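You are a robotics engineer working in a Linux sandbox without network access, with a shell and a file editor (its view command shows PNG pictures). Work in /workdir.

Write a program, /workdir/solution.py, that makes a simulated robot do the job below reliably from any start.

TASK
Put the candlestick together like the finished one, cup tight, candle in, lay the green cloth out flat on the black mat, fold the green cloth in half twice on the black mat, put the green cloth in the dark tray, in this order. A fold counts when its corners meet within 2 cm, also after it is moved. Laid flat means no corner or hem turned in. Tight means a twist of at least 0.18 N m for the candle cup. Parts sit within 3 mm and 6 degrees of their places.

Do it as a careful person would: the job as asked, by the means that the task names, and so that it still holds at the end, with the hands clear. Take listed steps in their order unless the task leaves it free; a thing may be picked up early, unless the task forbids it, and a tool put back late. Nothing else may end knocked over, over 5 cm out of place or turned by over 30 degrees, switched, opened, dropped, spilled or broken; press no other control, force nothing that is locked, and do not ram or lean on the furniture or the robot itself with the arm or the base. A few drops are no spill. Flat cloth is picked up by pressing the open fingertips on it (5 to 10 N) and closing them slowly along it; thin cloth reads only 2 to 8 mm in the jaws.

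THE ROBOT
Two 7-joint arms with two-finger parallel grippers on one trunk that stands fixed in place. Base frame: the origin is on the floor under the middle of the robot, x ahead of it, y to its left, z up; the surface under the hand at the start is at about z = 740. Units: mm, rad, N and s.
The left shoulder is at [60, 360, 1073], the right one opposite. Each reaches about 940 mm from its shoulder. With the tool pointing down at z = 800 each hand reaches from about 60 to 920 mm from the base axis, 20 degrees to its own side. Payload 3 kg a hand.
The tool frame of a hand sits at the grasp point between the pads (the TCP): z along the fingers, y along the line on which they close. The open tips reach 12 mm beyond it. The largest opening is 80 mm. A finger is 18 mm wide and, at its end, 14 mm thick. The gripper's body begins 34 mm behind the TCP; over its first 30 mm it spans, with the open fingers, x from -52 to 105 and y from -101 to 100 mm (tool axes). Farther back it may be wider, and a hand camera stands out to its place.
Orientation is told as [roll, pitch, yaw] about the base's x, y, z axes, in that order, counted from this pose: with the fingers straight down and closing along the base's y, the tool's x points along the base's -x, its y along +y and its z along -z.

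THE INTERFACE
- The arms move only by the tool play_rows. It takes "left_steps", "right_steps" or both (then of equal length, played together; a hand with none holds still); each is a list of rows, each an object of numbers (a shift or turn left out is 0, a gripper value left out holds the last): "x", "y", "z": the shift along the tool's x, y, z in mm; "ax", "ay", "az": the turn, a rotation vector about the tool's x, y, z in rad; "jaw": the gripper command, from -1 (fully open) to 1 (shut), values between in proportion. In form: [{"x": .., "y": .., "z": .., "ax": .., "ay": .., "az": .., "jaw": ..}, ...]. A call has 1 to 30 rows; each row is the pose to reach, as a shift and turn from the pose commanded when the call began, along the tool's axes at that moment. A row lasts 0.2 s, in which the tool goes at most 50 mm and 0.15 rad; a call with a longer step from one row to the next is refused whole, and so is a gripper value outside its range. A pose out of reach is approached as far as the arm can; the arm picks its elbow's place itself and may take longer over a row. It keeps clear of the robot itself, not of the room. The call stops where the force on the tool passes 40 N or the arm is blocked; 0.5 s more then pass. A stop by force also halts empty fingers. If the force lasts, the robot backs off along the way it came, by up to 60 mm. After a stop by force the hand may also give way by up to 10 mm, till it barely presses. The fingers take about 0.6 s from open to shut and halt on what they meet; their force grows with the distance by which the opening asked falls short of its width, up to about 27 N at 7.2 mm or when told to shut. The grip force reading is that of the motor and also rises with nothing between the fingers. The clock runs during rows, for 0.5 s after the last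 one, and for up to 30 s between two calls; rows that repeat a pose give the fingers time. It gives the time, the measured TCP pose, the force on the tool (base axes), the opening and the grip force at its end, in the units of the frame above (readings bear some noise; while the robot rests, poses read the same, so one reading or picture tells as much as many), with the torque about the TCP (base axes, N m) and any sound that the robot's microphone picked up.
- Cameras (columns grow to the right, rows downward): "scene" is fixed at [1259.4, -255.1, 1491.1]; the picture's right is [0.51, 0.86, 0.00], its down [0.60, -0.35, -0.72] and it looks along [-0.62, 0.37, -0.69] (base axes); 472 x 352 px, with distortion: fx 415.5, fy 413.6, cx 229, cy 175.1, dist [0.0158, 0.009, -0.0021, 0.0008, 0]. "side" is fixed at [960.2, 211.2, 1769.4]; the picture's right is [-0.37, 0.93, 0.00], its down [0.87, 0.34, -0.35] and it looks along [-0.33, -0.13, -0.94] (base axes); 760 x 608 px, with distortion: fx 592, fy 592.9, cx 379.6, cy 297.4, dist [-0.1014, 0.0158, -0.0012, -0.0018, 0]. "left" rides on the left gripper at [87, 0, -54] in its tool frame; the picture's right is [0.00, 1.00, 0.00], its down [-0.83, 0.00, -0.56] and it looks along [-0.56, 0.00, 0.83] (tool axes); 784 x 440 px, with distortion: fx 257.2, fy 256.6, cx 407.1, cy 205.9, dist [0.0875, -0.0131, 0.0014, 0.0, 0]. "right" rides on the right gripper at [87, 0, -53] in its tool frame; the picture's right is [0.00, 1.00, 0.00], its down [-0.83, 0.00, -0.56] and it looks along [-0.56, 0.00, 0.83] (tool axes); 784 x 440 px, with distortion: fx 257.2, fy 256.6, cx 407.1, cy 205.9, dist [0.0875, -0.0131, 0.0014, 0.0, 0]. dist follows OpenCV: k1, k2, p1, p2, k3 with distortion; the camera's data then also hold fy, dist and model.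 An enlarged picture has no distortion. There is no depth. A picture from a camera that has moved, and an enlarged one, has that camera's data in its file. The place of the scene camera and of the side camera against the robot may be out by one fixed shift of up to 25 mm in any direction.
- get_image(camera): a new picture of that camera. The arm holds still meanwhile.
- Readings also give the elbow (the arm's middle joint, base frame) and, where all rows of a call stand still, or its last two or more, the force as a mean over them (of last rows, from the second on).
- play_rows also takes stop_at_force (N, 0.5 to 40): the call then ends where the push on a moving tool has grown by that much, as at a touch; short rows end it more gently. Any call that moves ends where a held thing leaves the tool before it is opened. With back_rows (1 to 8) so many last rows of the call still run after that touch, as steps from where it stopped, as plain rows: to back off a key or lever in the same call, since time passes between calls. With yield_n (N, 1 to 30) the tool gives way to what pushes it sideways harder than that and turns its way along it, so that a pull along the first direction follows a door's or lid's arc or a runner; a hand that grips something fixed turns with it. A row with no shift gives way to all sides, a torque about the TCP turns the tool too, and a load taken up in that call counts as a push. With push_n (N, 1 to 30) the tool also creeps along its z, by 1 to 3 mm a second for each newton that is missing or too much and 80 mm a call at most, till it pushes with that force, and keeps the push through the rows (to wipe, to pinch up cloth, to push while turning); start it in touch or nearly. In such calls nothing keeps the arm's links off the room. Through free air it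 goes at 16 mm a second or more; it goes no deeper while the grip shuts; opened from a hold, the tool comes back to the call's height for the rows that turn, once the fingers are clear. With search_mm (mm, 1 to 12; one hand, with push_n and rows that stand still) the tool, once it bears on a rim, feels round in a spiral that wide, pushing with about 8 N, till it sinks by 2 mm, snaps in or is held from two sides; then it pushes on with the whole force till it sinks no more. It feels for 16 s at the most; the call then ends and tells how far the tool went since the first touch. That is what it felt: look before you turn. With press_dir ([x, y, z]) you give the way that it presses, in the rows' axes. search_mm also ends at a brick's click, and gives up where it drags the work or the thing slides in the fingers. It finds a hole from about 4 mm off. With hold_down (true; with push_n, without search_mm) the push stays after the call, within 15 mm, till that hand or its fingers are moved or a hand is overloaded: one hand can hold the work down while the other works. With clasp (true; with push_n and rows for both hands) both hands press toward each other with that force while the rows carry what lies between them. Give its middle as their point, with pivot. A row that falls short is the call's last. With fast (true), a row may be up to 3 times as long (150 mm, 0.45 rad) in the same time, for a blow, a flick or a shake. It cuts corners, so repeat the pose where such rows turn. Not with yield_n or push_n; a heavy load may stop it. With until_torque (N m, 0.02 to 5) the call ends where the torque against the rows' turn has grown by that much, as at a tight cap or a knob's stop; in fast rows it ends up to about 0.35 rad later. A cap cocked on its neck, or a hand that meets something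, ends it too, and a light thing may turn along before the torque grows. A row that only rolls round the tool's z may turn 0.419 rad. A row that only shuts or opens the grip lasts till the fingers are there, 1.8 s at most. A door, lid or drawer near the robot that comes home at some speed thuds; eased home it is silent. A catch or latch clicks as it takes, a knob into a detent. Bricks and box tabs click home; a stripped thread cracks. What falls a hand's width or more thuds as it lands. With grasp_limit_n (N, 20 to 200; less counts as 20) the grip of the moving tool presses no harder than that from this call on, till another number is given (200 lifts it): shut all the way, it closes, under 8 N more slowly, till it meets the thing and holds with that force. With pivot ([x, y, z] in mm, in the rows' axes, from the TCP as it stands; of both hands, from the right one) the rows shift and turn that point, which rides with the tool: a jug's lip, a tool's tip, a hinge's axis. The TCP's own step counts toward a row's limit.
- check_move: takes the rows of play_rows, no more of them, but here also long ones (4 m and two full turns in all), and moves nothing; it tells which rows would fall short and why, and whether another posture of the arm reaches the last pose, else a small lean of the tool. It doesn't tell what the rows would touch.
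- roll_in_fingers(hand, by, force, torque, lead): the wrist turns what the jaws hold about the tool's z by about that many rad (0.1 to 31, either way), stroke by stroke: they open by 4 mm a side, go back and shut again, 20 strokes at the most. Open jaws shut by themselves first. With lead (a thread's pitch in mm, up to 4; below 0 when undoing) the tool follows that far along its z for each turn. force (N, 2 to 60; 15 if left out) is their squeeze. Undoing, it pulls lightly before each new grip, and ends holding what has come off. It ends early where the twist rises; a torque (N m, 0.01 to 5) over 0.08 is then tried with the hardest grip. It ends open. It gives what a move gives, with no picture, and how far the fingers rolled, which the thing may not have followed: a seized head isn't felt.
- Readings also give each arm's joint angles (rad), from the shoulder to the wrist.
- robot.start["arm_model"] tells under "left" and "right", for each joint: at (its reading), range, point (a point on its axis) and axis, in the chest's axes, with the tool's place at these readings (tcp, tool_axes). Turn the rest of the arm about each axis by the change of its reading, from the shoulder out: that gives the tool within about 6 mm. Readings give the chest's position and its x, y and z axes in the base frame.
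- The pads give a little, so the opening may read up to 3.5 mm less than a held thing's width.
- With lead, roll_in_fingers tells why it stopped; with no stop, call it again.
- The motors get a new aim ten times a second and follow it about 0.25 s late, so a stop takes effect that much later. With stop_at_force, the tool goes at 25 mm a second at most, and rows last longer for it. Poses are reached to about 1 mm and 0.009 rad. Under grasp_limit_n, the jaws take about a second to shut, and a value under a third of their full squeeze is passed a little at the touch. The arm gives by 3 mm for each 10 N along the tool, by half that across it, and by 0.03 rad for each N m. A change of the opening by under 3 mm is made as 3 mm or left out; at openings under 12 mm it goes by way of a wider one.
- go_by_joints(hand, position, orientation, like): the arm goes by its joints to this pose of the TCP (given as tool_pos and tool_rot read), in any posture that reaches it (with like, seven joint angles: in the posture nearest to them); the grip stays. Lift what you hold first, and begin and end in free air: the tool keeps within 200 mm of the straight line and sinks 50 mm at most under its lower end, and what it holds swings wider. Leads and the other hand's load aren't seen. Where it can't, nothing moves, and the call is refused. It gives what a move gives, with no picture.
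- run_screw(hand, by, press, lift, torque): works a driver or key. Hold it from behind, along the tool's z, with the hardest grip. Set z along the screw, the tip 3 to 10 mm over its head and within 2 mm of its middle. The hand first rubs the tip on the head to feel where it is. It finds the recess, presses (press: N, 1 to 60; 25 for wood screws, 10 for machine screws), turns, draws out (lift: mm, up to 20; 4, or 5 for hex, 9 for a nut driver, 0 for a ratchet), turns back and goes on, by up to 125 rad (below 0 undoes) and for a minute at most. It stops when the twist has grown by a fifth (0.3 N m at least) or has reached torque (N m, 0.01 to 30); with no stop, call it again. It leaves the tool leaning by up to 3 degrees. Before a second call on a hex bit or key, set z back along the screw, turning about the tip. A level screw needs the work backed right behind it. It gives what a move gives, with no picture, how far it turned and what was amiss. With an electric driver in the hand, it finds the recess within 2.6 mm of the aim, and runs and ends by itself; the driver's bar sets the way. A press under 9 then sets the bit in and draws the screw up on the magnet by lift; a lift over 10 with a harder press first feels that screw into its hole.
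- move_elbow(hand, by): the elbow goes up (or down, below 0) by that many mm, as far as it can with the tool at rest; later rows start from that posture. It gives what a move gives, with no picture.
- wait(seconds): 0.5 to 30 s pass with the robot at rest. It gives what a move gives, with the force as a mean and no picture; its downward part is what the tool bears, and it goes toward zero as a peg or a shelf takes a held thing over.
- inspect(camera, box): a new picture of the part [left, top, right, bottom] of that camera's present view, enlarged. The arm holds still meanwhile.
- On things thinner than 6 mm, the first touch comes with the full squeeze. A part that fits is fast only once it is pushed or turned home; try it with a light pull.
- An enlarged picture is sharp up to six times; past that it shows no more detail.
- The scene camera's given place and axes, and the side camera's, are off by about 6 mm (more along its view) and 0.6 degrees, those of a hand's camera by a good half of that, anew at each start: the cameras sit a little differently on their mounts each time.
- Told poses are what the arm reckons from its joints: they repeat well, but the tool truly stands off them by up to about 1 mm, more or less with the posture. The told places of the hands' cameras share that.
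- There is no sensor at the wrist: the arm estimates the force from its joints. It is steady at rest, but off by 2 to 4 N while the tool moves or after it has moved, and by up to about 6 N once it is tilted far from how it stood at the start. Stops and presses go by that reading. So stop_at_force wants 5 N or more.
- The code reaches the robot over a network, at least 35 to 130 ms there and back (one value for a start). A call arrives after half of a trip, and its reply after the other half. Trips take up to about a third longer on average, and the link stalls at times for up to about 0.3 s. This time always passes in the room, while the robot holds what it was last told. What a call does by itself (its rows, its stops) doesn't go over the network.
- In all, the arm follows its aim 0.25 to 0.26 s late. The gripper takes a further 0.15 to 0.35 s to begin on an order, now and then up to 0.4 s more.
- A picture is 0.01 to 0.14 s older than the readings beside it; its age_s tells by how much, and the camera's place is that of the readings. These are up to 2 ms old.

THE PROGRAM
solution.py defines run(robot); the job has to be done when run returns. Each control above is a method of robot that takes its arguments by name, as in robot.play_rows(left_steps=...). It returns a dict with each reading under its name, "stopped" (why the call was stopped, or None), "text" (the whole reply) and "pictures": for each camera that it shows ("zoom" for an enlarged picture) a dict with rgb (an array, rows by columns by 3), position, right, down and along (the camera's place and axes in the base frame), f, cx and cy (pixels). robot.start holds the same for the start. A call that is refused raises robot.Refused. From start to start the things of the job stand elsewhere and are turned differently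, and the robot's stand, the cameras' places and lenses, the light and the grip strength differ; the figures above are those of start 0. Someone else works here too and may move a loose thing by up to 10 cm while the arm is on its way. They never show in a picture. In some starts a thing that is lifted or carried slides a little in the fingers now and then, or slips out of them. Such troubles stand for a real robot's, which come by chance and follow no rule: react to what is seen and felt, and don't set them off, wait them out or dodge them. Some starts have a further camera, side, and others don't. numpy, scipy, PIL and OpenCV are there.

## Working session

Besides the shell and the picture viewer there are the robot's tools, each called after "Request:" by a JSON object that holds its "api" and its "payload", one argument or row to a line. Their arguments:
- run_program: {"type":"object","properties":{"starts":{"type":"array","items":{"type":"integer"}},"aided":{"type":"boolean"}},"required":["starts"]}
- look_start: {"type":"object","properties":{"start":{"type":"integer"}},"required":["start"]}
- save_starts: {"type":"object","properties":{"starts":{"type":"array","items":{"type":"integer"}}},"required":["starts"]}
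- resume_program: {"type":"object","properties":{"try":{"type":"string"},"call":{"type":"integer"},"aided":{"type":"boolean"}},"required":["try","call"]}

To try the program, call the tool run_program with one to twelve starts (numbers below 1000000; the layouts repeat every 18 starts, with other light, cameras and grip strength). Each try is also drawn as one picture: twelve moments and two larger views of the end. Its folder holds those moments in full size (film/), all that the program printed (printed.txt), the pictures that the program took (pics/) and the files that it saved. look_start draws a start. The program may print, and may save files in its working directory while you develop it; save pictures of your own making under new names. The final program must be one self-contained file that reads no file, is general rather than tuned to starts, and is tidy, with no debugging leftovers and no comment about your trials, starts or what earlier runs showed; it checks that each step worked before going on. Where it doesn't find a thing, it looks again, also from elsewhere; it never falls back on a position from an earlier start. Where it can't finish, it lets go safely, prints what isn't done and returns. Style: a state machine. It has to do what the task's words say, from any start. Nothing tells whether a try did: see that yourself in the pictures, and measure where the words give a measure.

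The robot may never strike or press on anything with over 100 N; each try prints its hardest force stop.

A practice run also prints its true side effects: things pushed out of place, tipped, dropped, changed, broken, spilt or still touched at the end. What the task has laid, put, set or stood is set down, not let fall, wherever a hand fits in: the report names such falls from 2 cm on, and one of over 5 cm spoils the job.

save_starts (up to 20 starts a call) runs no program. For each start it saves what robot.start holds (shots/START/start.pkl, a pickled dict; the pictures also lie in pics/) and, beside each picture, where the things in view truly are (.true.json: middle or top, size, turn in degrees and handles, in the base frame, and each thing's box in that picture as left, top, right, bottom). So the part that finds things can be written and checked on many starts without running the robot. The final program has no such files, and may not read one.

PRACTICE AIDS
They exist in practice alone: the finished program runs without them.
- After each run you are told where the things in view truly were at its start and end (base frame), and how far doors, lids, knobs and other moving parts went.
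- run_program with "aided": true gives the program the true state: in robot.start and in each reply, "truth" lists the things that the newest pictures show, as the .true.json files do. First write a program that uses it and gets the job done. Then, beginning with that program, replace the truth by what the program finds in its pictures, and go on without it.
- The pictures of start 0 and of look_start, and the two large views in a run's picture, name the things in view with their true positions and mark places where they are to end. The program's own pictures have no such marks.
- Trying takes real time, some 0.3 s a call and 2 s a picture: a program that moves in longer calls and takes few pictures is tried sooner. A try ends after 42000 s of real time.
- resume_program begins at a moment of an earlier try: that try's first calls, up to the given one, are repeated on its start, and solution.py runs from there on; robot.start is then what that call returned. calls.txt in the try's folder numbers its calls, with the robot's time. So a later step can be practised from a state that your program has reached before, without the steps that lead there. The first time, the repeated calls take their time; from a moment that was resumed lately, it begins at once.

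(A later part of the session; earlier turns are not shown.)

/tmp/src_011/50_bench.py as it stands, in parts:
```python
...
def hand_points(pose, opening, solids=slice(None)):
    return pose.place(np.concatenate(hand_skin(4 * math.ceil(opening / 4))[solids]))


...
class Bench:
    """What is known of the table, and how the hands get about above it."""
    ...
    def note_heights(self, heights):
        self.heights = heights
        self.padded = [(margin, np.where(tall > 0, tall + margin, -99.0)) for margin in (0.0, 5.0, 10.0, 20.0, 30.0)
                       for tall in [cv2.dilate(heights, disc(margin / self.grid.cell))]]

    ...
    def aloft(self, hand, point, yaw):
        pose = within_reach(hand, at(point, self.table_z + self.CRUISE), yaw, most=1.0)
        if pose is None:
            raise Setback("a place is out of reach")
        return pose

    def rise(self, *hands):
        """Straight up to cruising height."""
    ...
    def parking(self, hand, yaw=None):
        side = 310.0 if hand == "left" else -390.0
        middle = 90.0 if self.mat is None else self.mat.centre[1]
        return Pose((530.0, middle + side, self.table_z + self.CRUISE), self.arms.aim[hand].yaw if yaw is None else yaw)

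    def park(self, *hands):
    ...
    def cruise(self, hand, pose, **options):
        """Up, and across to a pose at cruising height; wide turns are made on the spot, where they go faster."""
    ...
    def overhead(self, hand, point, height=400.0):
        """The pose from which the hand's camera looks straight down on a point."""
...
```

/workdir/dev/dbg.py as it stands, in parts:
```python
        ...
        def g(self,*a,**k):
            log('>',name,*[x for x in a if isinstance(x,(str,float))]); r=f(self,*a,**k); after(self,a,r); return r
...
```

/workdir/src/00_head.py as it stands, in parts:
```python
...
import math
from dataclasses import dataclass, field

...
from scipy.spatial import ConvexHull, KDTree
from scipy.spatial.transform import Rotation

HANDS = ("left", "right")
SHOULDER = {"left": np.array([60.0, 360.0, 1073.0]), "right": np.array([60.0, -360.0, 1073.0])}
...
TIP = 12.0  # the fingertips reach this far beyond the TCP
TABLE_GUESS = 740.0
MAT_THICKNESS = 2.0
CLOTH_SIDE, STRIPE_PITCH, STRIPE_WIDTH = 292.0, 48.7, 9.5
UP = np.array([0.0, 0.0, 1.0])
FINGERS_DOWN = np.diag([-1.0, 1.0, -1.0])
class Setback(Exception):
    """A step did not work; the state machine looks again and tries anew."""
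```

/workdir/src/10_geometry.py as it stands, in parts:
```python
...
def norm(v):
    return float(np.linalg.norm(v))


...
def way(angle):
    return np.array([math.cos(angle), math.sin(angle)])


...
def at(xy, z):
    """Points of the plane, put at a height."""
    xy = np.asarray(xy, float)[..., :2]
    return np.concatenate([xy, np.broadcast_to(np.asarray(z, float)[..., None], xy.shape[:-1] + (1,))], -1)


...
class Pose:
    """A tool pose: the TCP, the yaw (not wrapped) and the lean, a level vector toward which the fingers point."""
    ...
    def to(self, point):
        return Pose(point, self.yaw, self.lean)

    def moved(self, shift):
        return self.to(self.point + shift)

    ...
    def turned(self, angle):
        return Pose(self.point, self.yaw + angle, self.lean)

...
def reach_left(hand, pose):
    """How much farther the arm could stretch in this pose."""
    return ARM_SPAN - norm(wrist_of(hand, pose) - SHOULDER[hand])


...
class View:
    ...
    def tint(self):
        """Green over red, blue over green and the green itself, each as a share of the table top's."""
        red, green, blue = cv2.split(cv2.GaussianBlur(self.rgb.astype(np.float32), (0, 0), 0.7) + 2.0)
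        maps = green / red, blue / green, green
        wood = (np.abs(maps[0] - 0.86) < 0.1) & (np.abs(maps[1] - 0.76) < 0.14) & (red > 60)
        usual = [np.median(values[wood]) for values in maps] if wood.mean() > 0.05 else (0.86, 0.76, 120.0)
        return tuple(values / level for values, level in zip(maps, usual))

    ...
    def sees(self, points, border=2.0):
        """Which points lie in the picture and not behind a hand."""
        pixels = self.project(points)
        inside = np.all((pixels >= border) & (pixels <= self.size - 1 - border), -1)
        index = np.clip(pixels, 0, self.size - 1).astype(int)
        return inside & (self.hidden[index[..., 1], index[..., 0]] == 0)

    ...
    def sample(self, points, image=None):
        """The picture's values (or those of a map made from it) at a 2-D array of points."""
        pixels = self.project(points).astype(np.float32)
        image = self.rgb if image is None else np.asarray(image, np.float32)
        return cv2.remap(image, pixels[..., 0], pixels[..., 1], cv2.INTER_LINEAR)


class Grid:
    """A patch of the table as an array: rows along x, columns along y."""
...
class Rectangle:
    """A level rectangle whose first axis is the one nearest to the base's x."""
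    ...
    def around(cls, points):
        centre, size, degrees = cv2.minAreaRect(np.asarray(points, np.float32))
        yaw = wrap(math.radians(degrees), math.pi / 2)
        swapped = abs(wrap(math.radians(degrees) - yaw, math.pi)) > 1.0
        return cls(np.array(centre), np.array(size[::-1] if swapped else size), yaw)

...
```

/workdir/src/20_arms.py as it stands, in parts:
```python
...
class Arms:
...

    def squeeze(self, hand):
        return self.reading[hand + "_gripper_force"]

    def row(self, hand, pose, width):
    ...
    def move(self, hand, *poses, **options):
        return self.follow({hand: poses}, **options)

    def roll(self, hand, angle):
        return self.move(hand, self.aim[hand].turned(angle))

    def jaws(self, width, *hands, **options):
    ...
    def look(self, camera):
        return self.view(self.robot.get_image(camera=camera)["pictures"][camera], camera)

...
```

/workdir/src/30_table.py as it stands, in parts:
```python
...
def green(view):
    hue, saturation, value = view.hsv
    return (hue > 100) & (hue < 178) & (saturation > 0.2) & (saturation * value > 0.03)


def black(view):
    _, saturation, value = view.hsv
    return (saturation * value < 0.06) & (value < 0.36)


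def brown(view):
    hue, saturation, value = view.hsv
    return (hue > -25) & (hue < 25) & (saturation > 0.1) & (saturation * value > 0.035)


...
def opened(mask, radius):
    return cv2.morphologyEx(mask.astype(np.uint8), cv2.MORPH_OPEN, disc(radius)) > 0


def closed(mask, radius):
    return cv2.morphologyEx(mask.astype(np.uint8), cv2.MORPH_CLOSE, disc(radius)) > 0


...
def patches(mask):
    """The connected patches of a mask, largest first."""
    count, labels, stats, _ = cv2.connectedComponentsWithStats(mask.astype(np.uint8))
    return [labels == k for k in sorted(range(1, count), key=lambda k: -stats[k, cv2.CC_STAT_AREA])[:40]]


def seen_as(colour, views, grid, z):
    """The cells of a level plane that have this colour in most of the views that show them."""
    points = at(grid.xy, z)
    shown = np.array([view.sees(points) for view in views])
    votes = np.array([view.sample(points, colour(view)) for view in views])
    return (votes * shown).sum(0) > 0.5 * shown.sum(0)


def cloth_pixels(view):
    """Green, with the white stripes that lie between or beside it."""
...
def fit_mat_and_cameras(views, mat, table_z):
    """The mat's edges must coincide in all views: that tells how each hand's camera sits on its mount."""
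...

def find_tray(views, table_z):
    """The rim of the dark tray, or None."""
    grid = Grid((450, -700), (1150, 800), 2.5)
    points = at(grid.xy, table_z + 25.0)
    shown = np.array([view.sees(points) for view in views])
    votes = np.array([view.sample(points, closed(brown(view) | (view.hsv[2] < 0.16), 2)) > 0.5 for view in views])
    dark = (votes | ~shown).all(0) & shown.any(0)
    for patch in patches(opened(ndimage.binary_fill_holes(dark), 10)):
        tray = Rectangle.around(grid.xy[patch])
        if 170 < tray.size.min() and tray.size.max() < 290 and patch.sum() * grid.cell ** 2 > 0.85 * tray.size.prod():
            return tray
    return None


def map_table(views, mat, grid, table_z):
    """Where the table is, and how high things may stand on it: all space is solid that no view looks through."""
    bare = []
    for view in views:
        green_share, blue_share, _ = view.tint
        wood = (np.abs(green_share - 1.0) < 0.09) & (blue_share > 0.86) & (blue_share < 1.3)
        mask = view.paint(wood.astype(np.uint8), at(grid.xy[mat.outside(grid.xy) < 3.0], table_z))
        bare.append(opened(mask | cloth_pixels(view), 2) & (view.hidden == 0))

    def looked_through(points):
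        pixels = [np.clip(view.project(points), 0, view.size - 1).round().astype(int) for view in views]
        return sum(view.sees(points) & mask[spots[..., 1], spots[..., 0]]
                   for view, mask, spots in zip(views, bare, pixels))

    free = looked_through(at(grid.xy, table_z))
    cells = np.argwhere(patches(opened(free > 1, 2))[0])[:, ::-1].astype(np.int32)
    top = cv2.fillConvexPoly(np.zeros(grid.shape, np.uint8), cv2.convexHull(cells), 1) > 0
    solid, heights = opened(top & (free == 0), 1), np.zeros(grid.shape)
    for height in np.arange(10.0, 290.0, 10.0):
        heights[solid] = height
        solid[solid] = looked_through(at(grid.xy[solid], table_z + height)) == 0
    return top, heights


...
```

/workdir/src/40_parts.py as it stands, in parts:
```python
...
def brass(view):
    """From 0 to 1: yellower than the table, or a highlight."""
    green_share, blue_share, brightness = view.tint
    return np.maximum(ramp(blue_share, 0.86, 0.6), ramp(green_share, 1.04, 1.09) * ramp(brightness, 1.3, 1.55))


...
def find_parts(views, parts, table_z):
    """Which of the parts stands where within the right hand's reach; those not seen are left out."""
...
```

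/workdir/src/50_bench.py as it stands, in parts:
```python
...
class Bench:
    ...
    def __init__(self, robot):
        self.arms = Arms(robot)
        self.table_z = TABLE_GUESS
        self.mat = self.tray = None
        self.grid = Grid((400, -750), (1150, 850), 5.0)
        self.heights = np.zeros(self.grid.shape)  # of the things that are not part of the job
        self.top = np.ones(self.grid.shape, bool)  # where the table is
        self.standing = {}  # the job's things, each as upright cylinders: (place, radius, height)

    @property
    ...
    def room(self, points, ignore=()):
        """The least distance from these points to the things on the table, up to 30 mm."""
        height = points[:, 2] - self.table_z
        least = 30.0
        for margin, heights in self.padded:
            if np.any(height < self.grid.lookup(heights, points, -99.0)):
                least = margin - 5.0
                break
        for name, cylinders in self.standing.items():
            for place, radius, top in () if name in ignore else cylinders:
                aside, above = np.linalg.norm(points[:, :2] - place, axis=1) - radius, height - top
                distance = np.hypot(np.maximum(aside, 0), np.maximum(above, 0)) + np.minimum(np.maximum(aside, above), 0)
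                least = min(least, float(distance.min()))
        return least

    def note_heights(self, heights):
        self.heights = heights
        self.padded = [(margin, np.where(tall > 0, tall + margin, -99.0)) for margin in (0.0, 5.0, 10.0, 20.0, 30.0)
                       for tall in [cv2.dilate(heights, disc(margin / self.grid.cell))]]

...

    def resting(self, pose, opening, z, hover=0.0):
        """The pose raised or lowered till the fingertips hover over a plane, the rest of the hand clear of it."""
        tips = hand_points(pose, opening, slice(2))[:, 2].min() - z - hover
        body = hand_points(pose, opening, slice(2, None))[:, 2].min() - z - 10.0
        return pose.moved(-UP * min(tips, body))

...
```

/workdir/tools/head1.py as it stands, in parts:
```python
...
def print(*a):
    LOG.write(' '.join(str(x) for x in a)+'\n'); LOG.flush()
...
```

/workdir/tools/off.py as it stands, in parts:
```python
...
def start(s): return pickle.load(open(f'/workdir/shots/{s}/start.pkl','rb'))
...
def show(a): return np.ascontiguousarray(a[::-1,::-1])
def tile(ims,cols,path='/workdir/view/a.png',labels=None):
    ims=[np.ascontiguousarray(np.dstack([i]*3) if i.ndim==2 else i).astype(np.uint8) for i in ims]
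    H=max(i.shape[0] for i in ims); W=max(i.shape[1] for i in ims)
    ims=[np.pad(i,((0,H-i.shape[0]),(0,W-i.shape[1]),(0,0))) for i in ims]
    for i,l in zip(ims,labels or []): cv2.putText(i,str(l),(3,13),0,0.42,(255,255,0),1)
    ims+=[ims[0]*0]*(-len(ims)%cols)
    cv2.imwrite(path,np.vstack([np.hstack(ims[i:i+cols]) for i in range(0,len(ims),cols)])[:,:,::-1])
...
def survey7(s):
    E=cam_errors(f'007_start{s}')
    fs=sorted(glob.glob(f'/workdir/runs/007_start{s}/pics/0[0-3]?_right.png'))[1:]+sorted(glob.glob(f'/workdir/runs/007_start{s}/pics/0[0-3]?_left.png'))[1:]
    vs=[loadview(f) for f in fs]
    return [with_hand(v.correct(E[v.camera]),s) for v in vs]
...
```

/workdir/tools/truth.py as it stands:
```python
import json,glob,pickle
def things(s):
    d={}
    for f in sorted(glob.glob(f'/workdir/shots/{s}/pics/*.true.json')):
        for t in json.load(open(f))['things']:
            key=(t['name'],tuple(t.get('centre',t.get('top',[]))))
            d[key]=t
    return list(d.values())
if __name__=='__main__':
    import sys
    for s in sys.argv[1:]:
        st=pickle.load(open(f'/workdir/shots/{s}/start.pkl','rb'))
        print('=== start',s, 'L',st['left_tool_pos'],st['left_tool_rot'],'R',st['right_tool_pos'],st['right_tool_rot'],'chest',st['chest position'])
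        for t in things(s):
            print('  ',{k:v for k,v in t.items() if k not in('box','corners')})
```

View /workdir/view/a.png

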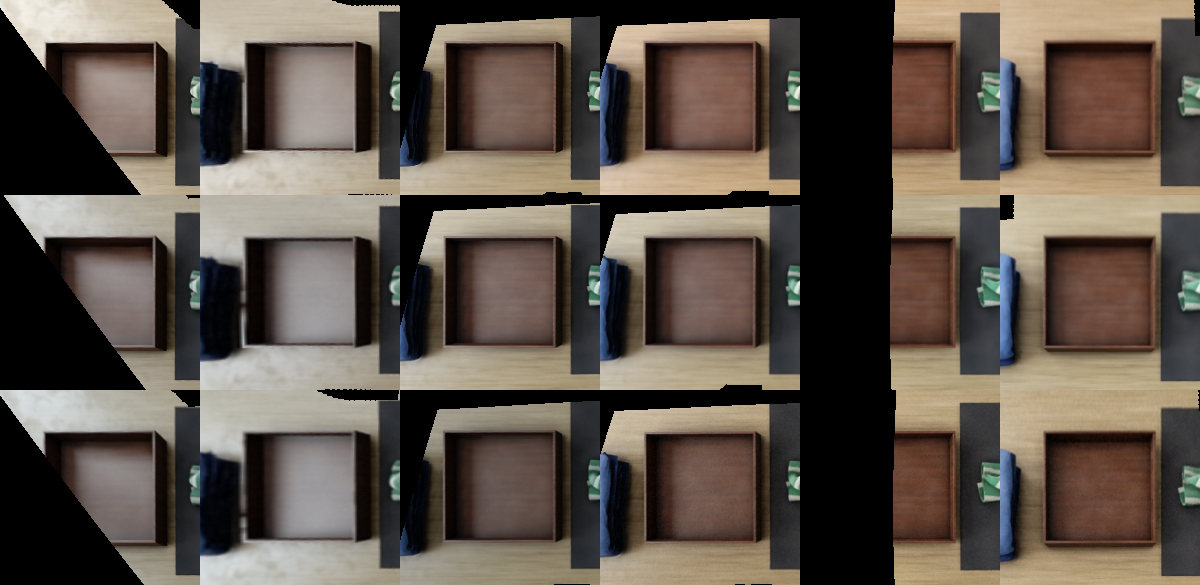

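```bash
cd /workdir && cat > /tmp/a.py <<'E'
exec(open('/workdir/tools/off.py').read())
exec(open('/workdir/src/50_bench.py').read())
b=Bench.__new__(Bench)
for t in np.arange(0,1.01,0.1):
    out=[]
    for z0 in (None,770.,820.):
        h=0.22; u=way(h)
        p=Pose(at(SHOULDER['right'][:2]+800*u,755.),h+math.pi,t*u)
        tips=hand_points(p,40,slice(2))[:,2].min(); body=hand_points(p,40,slice(2,None))[:,2].min()
        z=z0 or 755-min(tips-742,body-745)
        d=max(d for d in range(700,1000) if reach_left('right',p.to(at(SHOULDER['right'][:2]+d*u,z)))>=0)
        out.append((round(z,1),d))
    print(round(t,1),out)
m=start(0)['arm_model']['right']; print(m if len(str(m))<1800 else str(m)[:1800])
E
python /tmp/a.py; cat tools/reach.py | head -30; grep -n "far collar" -A22 runs/006_start16/log.txt | grep "^[0-9]*-  r" | cut -c1-140 | head -12
```

```text
0.0 [(np.float64(754.0), 798), (770.0, 800), (820.0, 805)]
0.1 [(np.float64(754.9), 816), (770.0, 819), (820.0, 825)]
0.2 [(np.float64(755.7), 834), (770.0, 836), (820.0, 843)]
0.3 [(np.float64(756.4), 849), (770.0, 852), (820.0, 859)]
0.4 [(np.float64(756.9), 862), (770.0, 865), (820.0, 874)]
0.5 [(np.float64(757.3), 873), (770.0, 876), (820.0, 886)]
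0.6 [(np.float64(757.6), 881), (770.0, 885), (820.0, 896)]
0.7 [(np.float64(757.6), 887), (770.0, 890), (820.0, 903)]
0.8 [(np.float64(757.5), 889), (770.0, 893), (820.0, 907)]
0.9 [(np.float64(759.0), 889), (770.0, 893), (820.0, 909)]
1.0 [(np.float64(765.5), 888), (770.0, 890), (820.0, 907)]
{'at': [0.17558, -0.05079, 0.08238, 2.14431, 0.00489, 1.04894, 0.25656], 'range': [[-2.86234, 2.86234], [-1.72788, 1.72788], [-2.86234, 2.86234], [0.10472, 3.03687], [-2.86234, 2.86234], [-0.57596, 3.12414], [-3.64774, 2.07694]], 'point': [[60.0, -360.0, 0.0], [60.0, -360.0, 0.0], [44.2, -362.8, 315.6], [123.9, -341.8, 319.8], [485.5, -246.9, 199.5], [485.5, -246.9, 199.5], [570.6, -224.7, 92.4]], 'axis': [[0.0, 0.0, 1.0], [-0.1747, 0.9846, 0.0], [-0.05, -0.0089, 0.9987], [-0.2551, 0.9669, -0.0042], [0.8383, 0.219, -0.4994], [-0.2527, 0.9675, 0.0001], [-0.001, -0.0001, -1.0]], 'slides': [False, False, False, False, False, False, False], 'tcp': [570.5, -224.7, -7.6], 'tool_axes': [[-1.0, 0.0011, 0.001], [0.0011, 1.0, -0.0001], [-0.001, -0.0001, -1.0]]}
import sys; sys.path.insert(0,'/workdir/tools')
from truth import things
import numpy as np
S=np.array([60,-360,1073.])
def span(p,tilt,S=S):
    r=(p-S)[:2]; r=r/np.linalg.norm(r)
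    z=np.r_[r*np.sin(tilt),-np.cos(tilt)]
    d=S-(p-207*z); a=d@z; b=np.linalg.norm(d-a*z)
    return np.hypot(a,b-88)
Z={'foot':872,'ball':756,'stem':780,'collar':754,'pan':756,'candle':820,'cup':766}
for s in range(18):
    T={t['name'].split()[-1]:np.array(t['centre'][:2]) for t in things(s) if 'centre' in t}
    o=[]
    for n,z in Z.items():
        p=np.r_[T[n],z]
        ok=[t for t in range(0,70) if span(p,np.radians(t))<=716]
        if not ok or ok[0]>0:
            r=(p-S)[:2]; D=np.linalg.norm(r); r/=D; f=T['foot']-T[n]
            o.append('%s D=%.0f tilt=%s (span35 %.0f) foot behind %.0f side %.0f'%(n,D,ok[0] if ok else None,span(p,np.radians(35)),-f@r,np.cross(np.r_[r,0],np.r_[f,0])[2]))
    print(s,' | '.join(o))
66-  r [701.5, -149.9, 959.6] [0.007, -0.005, 1.82] F [-0.2, 0.2, -0.8] T [-0.01, -0.29, -0.16] w 50.3 0.1 t 66.0 265
67-  r [760.3, -150.0, 950.4] [-0.004, 0.606, -2.911] F [0.2, -0.7, -0.4] T [0.13, -0.17, 0.04] w 50.3 0.0 t 69.1 274
68-  r [883.5, -155.0, 830.2] [-0.005, 0.595, -2.911] F [-1.0, 0.4, 0.6] T [-0.1, -0.36, -0.09] w 50.3 0.1 t 70.5 281
71-  r [891.4, -154.0, 774.8] [-0.005, 0.599, -2.911] F [-0.2, -0.5, 0.0] T [0.02, -0.14, 0.17] w 50.3 0.1 t 72.2 290
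72-  r [891.2, -153.9, 755.5] [-0.011, 0.606, -2.908] F [-0.4, 0.4, 1.9] T [-0.21, -0.13, 0.1] w 50.3 0.0 t 73.6 295
73-  r [891.1, -154.0, 755.4] [-0.009, 0.604, -2.906] F [0.2, 0.9, 0.8] T [-0.18, -0.11, 0.12] w 28.5 34.8 t 74.8 301
76-  r [881.2, -156.3, 766.5] [-0.009, 0.595, -2.917] F [0.1, 1.3, -0.6] T [0.04, -0.22, -0.01] w 28.5 35.1 t 75.9 311
77-  r [779.7, -149.1, 767.4] [-0.011, 0.601, -2.909] F [-0.6, 0.2, -0.4] T [-0.09, -0.22, -0.05] w 28.5 35.1 t 77.6 320
78-  r [780.6, -150.2, 755.4] [-0.002, 0.609, -2.906] F [-0.1, -0.6, 2.1] T [0.07, -0.43, -0.04] w 28.5 35.2 t 79.0 328
79-  r [780.6, -150.2, 755.4] [0.0, 0.605, -2.906] F [-0.2, -0.3, -0.7] T [0.04, -0.44, -0.04] w 50.3 0.1 t 80.6 335
80-  r [750.2, -158.3, 947.5] [-0.005, 0.599, -2.909] F [-0.4, -1.4, 0.0] T [0.17, -0.14, 0.08] w 50.3 0.1 t 82.2 341
81-  r [700.6, -148.9, 960.4] [-0.002, -0.007, 1.808] F [0.7, -1.0, 0.3] T [0.13, -0.06, -0.12] w 50.3 0.1 t 85.2 351
```

```bash
cd /workdir && grep -n "def settle" -A8 runs/006_start16/solution.py | cut -c1-200; grep -B14 -m1 "would fall short\|every row" runs/006_start2/log.txt | cut -c1-120; sed -n '20,46p' runs/006_start16/log.txt | grep "^  r\|>" | cut -c1-130
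```

```text
72:def settle(b,h,p,R,n=3):
73-    for i in range(n):
74-        q,Q=b.pose(h)
75-        if np.linalg.norm(q-p)<0.35 and np.linalg.norm(Rot.from_matrix(Q.T@R).as_rotvec())<0.005: break
76-        b.move(h,p,R)
77-def geometry(b):
78-    b.move('left',[600,330,1000],tool(-np.pi/2,0.97,-np.pi/2))
79-    b.move('right',[600,-100,900],tool(0))
80-    b.move('left',[600,250,1010],tool(-np.pi/2,0.97,-np.pi/2))
  r [598.2, -98.5, 899.6] [0.009, 0.002, -1.442] F [-1.2, -0.7, 1.3] T [0.17, -0.05, 0.08] w 80.0 0.0 t 23.0 78
   > ['right hand out of reach, approached as far as the arm can: row 13 (row 13: joint 2, 7 at its end (1 is at the sho
  r [598.5, -98.5, 899.8] [0.009, 0.0, -1.444] F [-0.6, -0.8, 0.8] T [0.13, -0.06, 0.12] w 80.0 0.0 t 23.8 80
  r [599.0, -97.7, 900.3] [0.009, 0.0, -1.444] F [-0.2, -0.9, -0.9] T [0.09, 0.15, -0.15] w 80.0 0.1 t 24.6 81
  r [599.2, -97.9, 900.0] [0.009, 0.0, -1.444] F [-0.4, 0.2, -0.3] T [-0.08, 0.02, -0.1] w 80.0 0.1 t 25.4 84
  r [599.8, -97.1, 900.4] [0.009, 0.0, -1.444] F [-0.1, -0.4, -0.7] T [0.12, 0.08, 0.0] w 80.0 0.1 t 26.2 85
  r [600.2, -96.7, 900.4] [0.009, 0.0, -1.444] F [-0.6, 0.0, 1.2] T [0.15, -0.08, 0.04] w 80.0 0.1 t 27.1 87
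  r [599.5, -97.1, 900.5] [0.009, 0.0, -1.444] F [-0.5, 0.3, 0.5] T [-0.08, 0.12, 0.12] w 80.0 0.0 t 27.9 88
  r [599.2, -97.8, 900.3] [0.009, 0.0, -1.444] F [-0.5, -0.3, 0.0] T [0.1, 0.11, 0.05] w 80.0 0.0 t 28.7 90
  r [599.3, -97.7, 900.3] [0.009, 0.0, -1.444] F [-0.4, -1.2, 0.3] T [0.07, -0.02, 0.11] w 80.0 0.0 t 29.5 91
  r [599.7, -97.0, 900.3] [0.009, 0.0, -1.444] F [-0.6, -1.4, 0.4] T [0.14, -0.03, 0.0] w 80.0 0.1 t 30.3 93
  r [598.8, -98.1, 900.2] [0.009, 0.0, -1.444] F [-0.5, -0.8, -0.1] T [0.19, -0.05, 0.12] w 80.0 0.0 t 31.1 95
  r [600.9, -95.9, 900.3] [0.009, 0.0, -1.444] F [0.3, -0.6, -0.2] T [0.15, 0.0, 0.09] w 80.0 0.1 t 31.9 97
  r [599.1, -97.7, 900.2] [0.009, 0.002, -1.444] F [-1.7, -1.1, 0.0] T [0.11, -0.11, 0.14] w 80.0 0.0 t 32.7 99
right hand would fall short: row 1 (row 1: joint 2, 7 at its end (1 is at the shoulder); short by 391.0 mm and 0.0 rad; 
  r [655.2, -145.0, 929.6] [0.007, 0.0, 0.3] F [-0.5, -1.0, 0.3] T [0.32, -0.22, 0.1] w 53.8 0.0 t 20.8 72
  r [655.2, -146.7, 780.5] [-0.003, 0.002, 0.3] F [-0.4, -1.3, 0.4] T [0.12, -0.08, -0.04] w 53.8 0.1 t 22.1 75
  r [654.8, -146.9, 779.2] [-0.003, 0.002, 0.3] F [-0.4, -2.2, -0.3] T [0.24, -0.21, 0.01] w 53.8 0.1 t 22.9 76
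  r [654.5, -145.4, 780.0] [0.002, -0.005, 0.3] F [1.0, -1.5, -0.4] T [0.13, 0.03, -0.02] w 53.8 0.0 t 23.8 78
  r [655.7, -145.9, 780.4] [0.004, 0.005, 0.3] F [0.3, -0.9, 0.2] T [0.07, 0.09, -0.03] w 53.8 0.0 t 24.6 79
  r [654.8, -146.3, 754.9] [-0.005, 0.002, 0.298] F [-0.2, -2.0, 0.7] T [0.16, -0.02, -0.11] w 53.8 0.1 t 25.7 82
  r [654.9, -146.2, 754.8] [-0.005, 0.002, 0.298] F [-0.1, -1.7, 0.9] T [0.11, -0.03, -0.12] w 35.5 35.3 t 27.4 87
  r [654.0, -146.4, 924.5] [0.0, -0.002, 0.298] F [-0.5, -0.8, -2.4] T [0.03, -0.17, -0.15] w 35.5 34.4 t 29.3 94
  r [640.1, -24.9, 920.9] [0.0, -0.002, 0.305] F [-0.3, -2.3, -2.0] T [0.18, -0.11, -0.04] w 35.5 34.7 t 30.9 99
  r [639.7, -23.0, 907.3] [0.002, -0.003, 0.296] F [0.0, -1.1, -1.1] T [0.11, -0.01, 0.2] w 35.5 34.7 t 31.6 102
  r [639.9, -24.5, 905.4] [-0.002, 0.004, 0.304] F [0.0, -0.1, -1.4] T [-0.02, -0.07, 0.1] w 35.5 34.8 t 32.4 105
  r [640.6, -23.8, 906.1] [-0.002, 0.002, 0.304] F [0.4, -0.5, -1.4] T [-0.06, -0.06, 0.05] w 35.5 34.8 t 33.2 108
  r [639.4, -24.2, 906.2] [0.004, -0.003, 0.294] F [0.1, -0.8, -1.5] T [-0.03, -0.13, -0.14] w 35.5 34.9 t 34.0 110
  r [640.0, -24.1, 886.4] [0.004, -0.004, 0.304] F [-0.3, -2.7, -0.7] T [0.27, -0.09, -0.01] w 35.5 35.1 t 36.1 124
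  r [640.4, -24.2, 851.7] [-0.002, 0.004, 0.293] F [-0.8, -1.6, -0.6] T [0.08, -0.22, -0.01] w 35.5 35.4 t 38.1 131
  r [640.5, -24.2, 851.7] [-0.002, 0.004, 0.293] F [-0.1, -1.2, -0.2] T [0.06, -0.2, 0.01] w 54.2 0.1 t 39.3 134
  r [639.8, -24.2, 950.0] [-0.002, 0.004, 0.293] F [1.5, -1.5, -0.4] T [0.26, 0.11, -0.06] w 54.2 0.0 t 40.5 136
  r [702.0, -207.1, 930.1] [0.0, 0.002, 0.305] F [0.1, -1.4, 0.0] T [0.16, -0.2, -0.15] w 40.6 0.0 t 42.1 141
  r [701.5, -208.3, 811.3] [-0.003, 0.002, 0.304] F [-0.1, -0.2, 0.7] T [-0.11, -0.11, -0.13] w 40.6 0.0 t 43.3 143
  r [700.2, -208.0, 810.7] [0.002, -0.005, 0.295] F [-0.4, -0.7, -0.6] T [-0.02, -0.16, -0.14] w 40.6 0.1 t 44.1 145
```

```bash
cd /workdir && python - <<'E'
s=open('src/00_head.py').read()
s=s.replace("from scipy.spatial.transform import Rotation\n","from scipy.spatial.transform import Rotation\nfrom scipy.stats import siegelslopes\n").replace("from dataclasses import dataclass, field","from dataclasses import dataclass")
s=s.replace("MAT_THICKNESS = 2.0\n","MAT_THICKNESS = 2.0\nTRAY_RIM, TRAY_FLOOR = 25.0, 5.0\n")
open('src/00_head.py','w').write(s)

s=open('src/30_table.py').read()
s=s.replace('''    hue, saturation, value = view.hsv
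    return (hue > -25) & (hue < 25) & (saturation > 0.1) & (saturation * value > 0.035)
''','''    green_share, blue_share, brightness = view.tint
    return closed((green_share < 0.95) & (blue_share > 0.8) & (brightness < 0.85), 2)
''')
a=s.index('def find_tray'); b=s.index('def map_table')
s=s[:a]+'''def find_tray(views, table_z):
    """The rim of the dark tray, or None.  Only steep views count, for its floor shines in the others."""
    grid = Grid((450, -700), (1150, 800), 2.5)
    points = at(grid.xy, table_z + TRAY_RIM)
    shown = np.array([view.sees(points) & (np.linalg.norm(grid.xy - view.position[:2], axis=-1) < 480.0)
                      for view in views])
    votes = np.array([view.sample(points, brown(view)) > 0.5 for view in views]) & shown
    dark = ndimage.binary_fill_holes(votes.sum(0) > 0.7 * shown.sum(0))
    for patch in patches(opened(dark, 10)):
        tray = Rectangle.around(grid.xy[patch])
        if 190 < tray.size.min() and tray.size.max() < 260 and patch.sum() * grid.cell ** 2 > 0.9 * tray.size.prod():
            return tray
    return None


'''+s[b:]
s=s.replace('''    cells = np.argwhere(patches(opened(free > 1, 2))[0])[:, ::-1].astype(np.int32)
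    top = cv2.fillConvexPoly(np.zeros(grid.shape, np.uint8), cv2.convexHull(cells), 1) > 0
''','''    wood = patches(opened(free > 1, 2))[0]
    hull = cv2.convexHull(np.argwhere(wood)[:, ::-1].astype(np.int32))
    columns = np.flatnonzero(wood.any(0))
    fronts = grid.xy[wood.argmax(0)[columns], columns]
    slope, start = siegelslopes(*fronts.T)
    top = (cv2.fillConvexPoly(np.zeros(grid.shape, np.uint8), hull, 1) > 0) & (grid.xy @ [1.0, -slope] >= start)
''')
open('src/30_table.py','w').write(s)

s=open('src/20_arms.py').read()
s=s.replace('''    def roll(self, hand, angle):
        return self.move(hand, self.aim[hand].turned(angle))
''','''    def centre(self, hand, offset, xy):
        """Bring a point that rides with the tool over a place, going by the readings."""
        for _ in range(3):
            miss = xy - self.pose(hand).place(offset)[:2]
            if norm(miss) > 0.45:
                self.move(hand, self.aim[hand].moved(at(0.85 * miss, 0.0)))
''')
s=s.replace('''    def squeeze(self, hand):
        return self.reading[hand + "_gripper_force"]
''','''    def twist(self, hand):
        return self.reading[hand + "_torque"][2]
''')
open('src/20_arms.py','w').write(s)

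s=open('src/50_bench.py').read()
s=s.replace('''        self.heights = np.zeros(self.grid.shape)  # of the things that are not part of the job
        self.top = np.ones(self.grid.shape, bool)  # where the table is
''','''        self.top = np.ones(self.grid.shape, bool)  # where the table is
        self.padded = []  # the heights of the things that are not to be moved, with ever wider margins
''')
s=s.replace('''        self.heights = heights
        self.padded''','''        self.padded''')
s=s.replace('''    def resting(self''','''    def free_places(self, radius, wish, enough, ignore=()):
        """Places on the bare table for a round thing, best first: with enough room round it, and near a wish."""
        bare = self.top & (self.padded[0][1] < 0) & (self.mat.outside(self.grid.xy) > 0)
        room = (ndimage.distance_transform_edt(bare) - 0.5) * self.grid.cell
        for name, cylinders in self.standing.items():
            for place, wide, _ in () if name in ignore else cylinders:
                room = np.minimum(room, np.linalg.norm(self.grid.xy - place, axis=-1) - wide)
        places, room = self.grid.xy[room > radius + 4.0], room[room > radius + 4.0] - radius
        return places[np.argsort(0.05 * np.linalg.norm(places - wish, axis=1) - np.minimum(room, enough))]

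    def resting(self''')
s+='''
    def looks_from(self, hand, poses):
        self.park(*(other for other in HANDS if other != hand))
        views = []
        for pose in poses:
            self.cruise(hand, pose, width=80.0)
            views.append(self.arms.look(hand))
        return views

    def look_beside_mat(self, shift=0.0):
        """Views from all round of the table on the right of the mat."""
        middle = self.mat.centre + shift
        poses = [self.aloft("right", middle + offset, yaw) for offset, yaw in
                 (((-10, -150), -1.2), ((-130, -130), 0.0), ((-130, -360), 0.0), ((-50, -520), 1.57))]
        return self.looks_from("right", poses + [self.overhead("right", middle + [30, -310], 385.0)])

    def find_mat(self):
        views = [self.arms.look(hand) for hand in HANDS]
        for hand, yaw in itertools.product(HANDS, (0.0, -0.9, 0.9)):
            self.mat = find_mat(views, self.table_z)
            if self.mat:
                return views
            views += self.looks_from(hand, [self.parking(hand, yaw)])
        raise Setback("the black mat is not to be seen")

    def touch_mat(self, views):
        """Feel the table's height, on a part of the mat that is in plain view."""
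        arms, grid = self.arms, Grid(self.mat.centre - 150.0, self.mat.centre + 20.0, 5.0)
        bare = seen_as(lambda view: black(view) & ~cloth_pixels(view), views, grid, self.mat_z)
        room = ndimage.distance_transform_edt(bare & (self.mat.outside(grid.xy) < 0))
        spot = grid.xy[np.unravel_index(np.argmax(room - 0.01 * grid.xy[..., 0] * (room > 0)), grid.shape)]
        touching = Pose(at(spot + [0.0, 0.0], self.mat_z + TIP), -math.pi / 2)
        self.cruise("right", self.aloft("right", spot, touching.yaw), width=0.0)
        arms.move("right", touching.moved(UP * 25.0))
        stopped = arms.move("right", touching.moved(-UP * 20.0), step=3.0, stop_at_force=8.0)
        felt = arms.pose("right").point[2] - TIP - MAT_THICKNESS
        self.rise("right")
        if not stopped:
            raise Setback("the table was not felt")
        self.table_z = felt

    def survey(self):
        """Find the mat, the tray and all that stands about, and how the cameras sit.  Gives the right hand's views."""
        self.rise(*HANDS)
        views = self.find_mat()
        middle = self.mat.centre
        views += self.looks_from("left", [self.overhead("left", middle + [-15, 40]),
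                                          self.aloft("left", middle + [-150, 300], 0.0)])
        self.park("left")
        self.touch_mat(views)
        beside = self.look_beside_mat()
        views += beside + self.looks_from("right", [self.overhead("right", middle + [-15, -20]),
                                                    self.aloft("right", middle + [-20, -170], 1.57)])
        self.mat, self.arms.camera_error = fit_mat_and_cameras(views, self.mat, self.table_z)
        self.tray = find_tray(views, self.table_z)
        if self.tray is None:
            raise Setback("the dark tray is not to be seen")
        self.top, heights = map_table(views, self.mat, self.grid, self.table_z)
        parts = find_parts(beside, PARTS, self.table_z)
        for part, place in parts.items():
            heights[np.linalg.norm(self.grid.xy - place, axis=-1) < part.radius + 16.0] = 0.0
        outside = self.tray.outside(self.grid.xy)
        heights[outside < 15.0] = 0.0
        heights[(outside < 2.5) & (outside > -7.5)] = TRAY_RIM
        self.note_heights(np.where(heights > 180.0, 280.0, heights))
        return parts
'''
open('src/50_bench.py','w').write(s)
E
cat > /tmp/a.py <<'E'
exec(open('/workdir/tools/off.py').read())
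for s in range(12):
    vs=survey7(s); use=vs[:8]+vs[9:]
    mat=find_mat(vs,740.); g=Grid((400,-750),(1150,850),5.); top,h=map_table(use,mat,g,740.)
    print(s,find_tray(use,740.),[g.xy[:,k][top[:,k]][0,0] for k in (60,150,250)])
E
python /tmp/a.py | cut -c1-200
```

```text
0 Rectangle(centre=array([753.75, 388.75]), size=array([222.5, 247.5]), yaw=0.0) [np.float64(545.0), np.float64(540.0), np.float64(530.0)]
1 Rectangle(centre=array([753.75, 385.  ]), size=array([222.5, 245. ]), yaw=0.0) [np.float64(540.0), np.float64(535.0), np.float64(535.0)]
2 Rectangle(centre=array([753.75, 386.25]), size=array([222.5, 242.5]), yaw=0.0) [np.float64(535.0), np.float64(535.0), np.float64(535.0)]
3 None [np.float64(540.0), np.float64(540.0), np.float64(535.0)]
4 Rectangle(centre=array([753.75, 386.25]), size=array([222.5, 237.5]), yaw=0.0) [np.float64(540.0), np.float64(535.0), np.float64(530.0)]
5 None [np.float64(540.0), np.float64(540.0), np.float64(535.0)]
6 Rectangle(centre=array([752.5, 387.5]), size=array([220., 240.]), yaw=0.0) [np.float64(540.0), np.float64(540.0), np.float64(535.0)]
7 Rectangle(centre=array([753.75, 386.25]), size=array([222.5, 242.5]), yaw=0.0) [np.float64(535.0), np.float64(535.0), np.float64(535.0)]
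8 Rectangle(centre=array([752.5 , 386.25]), size=array([225. , 247.5]), yaw=0.0) [np.float64(535.0), np.float64(535.0), np.float64(535.0)]
9 None [np.float64(545.0), np.float64(540.0), np.float64(535.0)]
10 Rectangle(centre=array([753.75, 386.25]), size=array([222.5, 242.5]), yaw=0.0) [np.float64(540.0), np.float64(540.0), np.float64(540.0)]
11 Rectangle(centre=array([753.75, 385.  ]), size=array([222.5, 245. ]), yaw=0.0) [np.float64(535.0), np.float64(535.0), np.float64(535.0)]
```

```bash
cd /workdir && cat > /tmp/a.py <<'E'
exec(open('/workdir/tools/off.py').read())
ims=[]
for s in (5,):
    vs=survey7(s); g=Grid((480,150),(920,560),1.25)
    for v in [vs[6],vs[7],vs[9]]:
        P=at(g.xy,765.); im=v.sample(P); im[~v.sees(P)]=0; ims.append(show(im))
    for v in [vs[6],vs[7],vs[9]]:
        ims.append(show(v.sample(P,brown(v))*255))
        print([np.round([v.sample(np.array([[[x,y,z]]],float),t)[0,0] for t in v.tint],2).tolist() for x,y,z in ((755,400,745),(755,278,740),(755,200,742),(755,520,740),(600,400,740),(755,290,765))])
    for v in (vs[4],vs[6]):
        xs=np.arange(500,590,5.); P=np.stack([xs,xs*0-150,xs*0+740],-1)[None]; print(v.position,dict(zip(xs.astype(int).tolist(),np.round(v.sample(P,v.tint[0])[0].astype(float),2).tolist())))
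tile(ims,3)
E
python /tmp/a.py | cut -c1-400
```

```text
[[0.9300000071525574, 1.2000000476837158, 0.7300000190734863], [0.9100000262260437, 0.8500000238418579, 0.3799999952316284], [1.9800000190734863, 1.0199999809265137, 0.949999988079071], [0.6100000143051147, 0.9900000095367432, 0.07000000029802322], [1.0399999618530273, 1.0499999523162842, 1.1699999570846558], [0.8899999856948853, 1.149999976158142, 0.5899999737739563]]
[[0.8899999856948853, 1.1799999475479126, 0.6899999976158142], [0.8700000047683716, 0.8700000047683716, 0.33000001311302185], [2.0999999046325684, 1.0, 0.9399999976158142], [0.5699999928474426, 0.949999988079071, 0.05999999865889549], [1.0299999713897705, 1.0399999618530273, 1.1799999475479126], [0.8500000238418579, 1.149999976158142, 0.5699999928474426]]
[[0.7400000095367432, 0.9900000095367432, 0.4300000071525574], [0.8199999928474426, 0.8299999833106995, 0.3400000035762787], [1.659999966621399, 1.0399999618530273, 0.8700000047683716], [0.8299999833106995, 1.059999942779541, 0.5400000214576721], [0.9900000095367432, 0.9399999976158142, 0.9399999976158142], [0.7599999904632568, 0.9900000095367432, 0.4399999976158142]]
[ 792.39 -215.9  1112.67] {500: 1.04, 505: 0.94, 510: 1.02, 515: 1.13, 520: 1.16, 525: 1.17, 530: 1.14, 535: 1.07, 540: 1.02, 545: 1.01, 550: 0.99, 555: 1.01, 560: 1.01, 565: 1.01, 570: 1.02, 575: 1.0, 580: 1.0, 585: 0.97}
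[ 747.79   74.41 1142.36] {500: 1.12, 505: 1.13, 510: 1.15, 515: 1.13, 520: 1.13, 525: 1.11, 530: 1.0, 535: 0.92, 540: 1.0, 545: 1.02, 550: 1.01, 555: 1.01, 560: 1.01, 565: 1.01, 570: 1.0, 575: 0.91, 580: 0.88, 585: 0.9}
```

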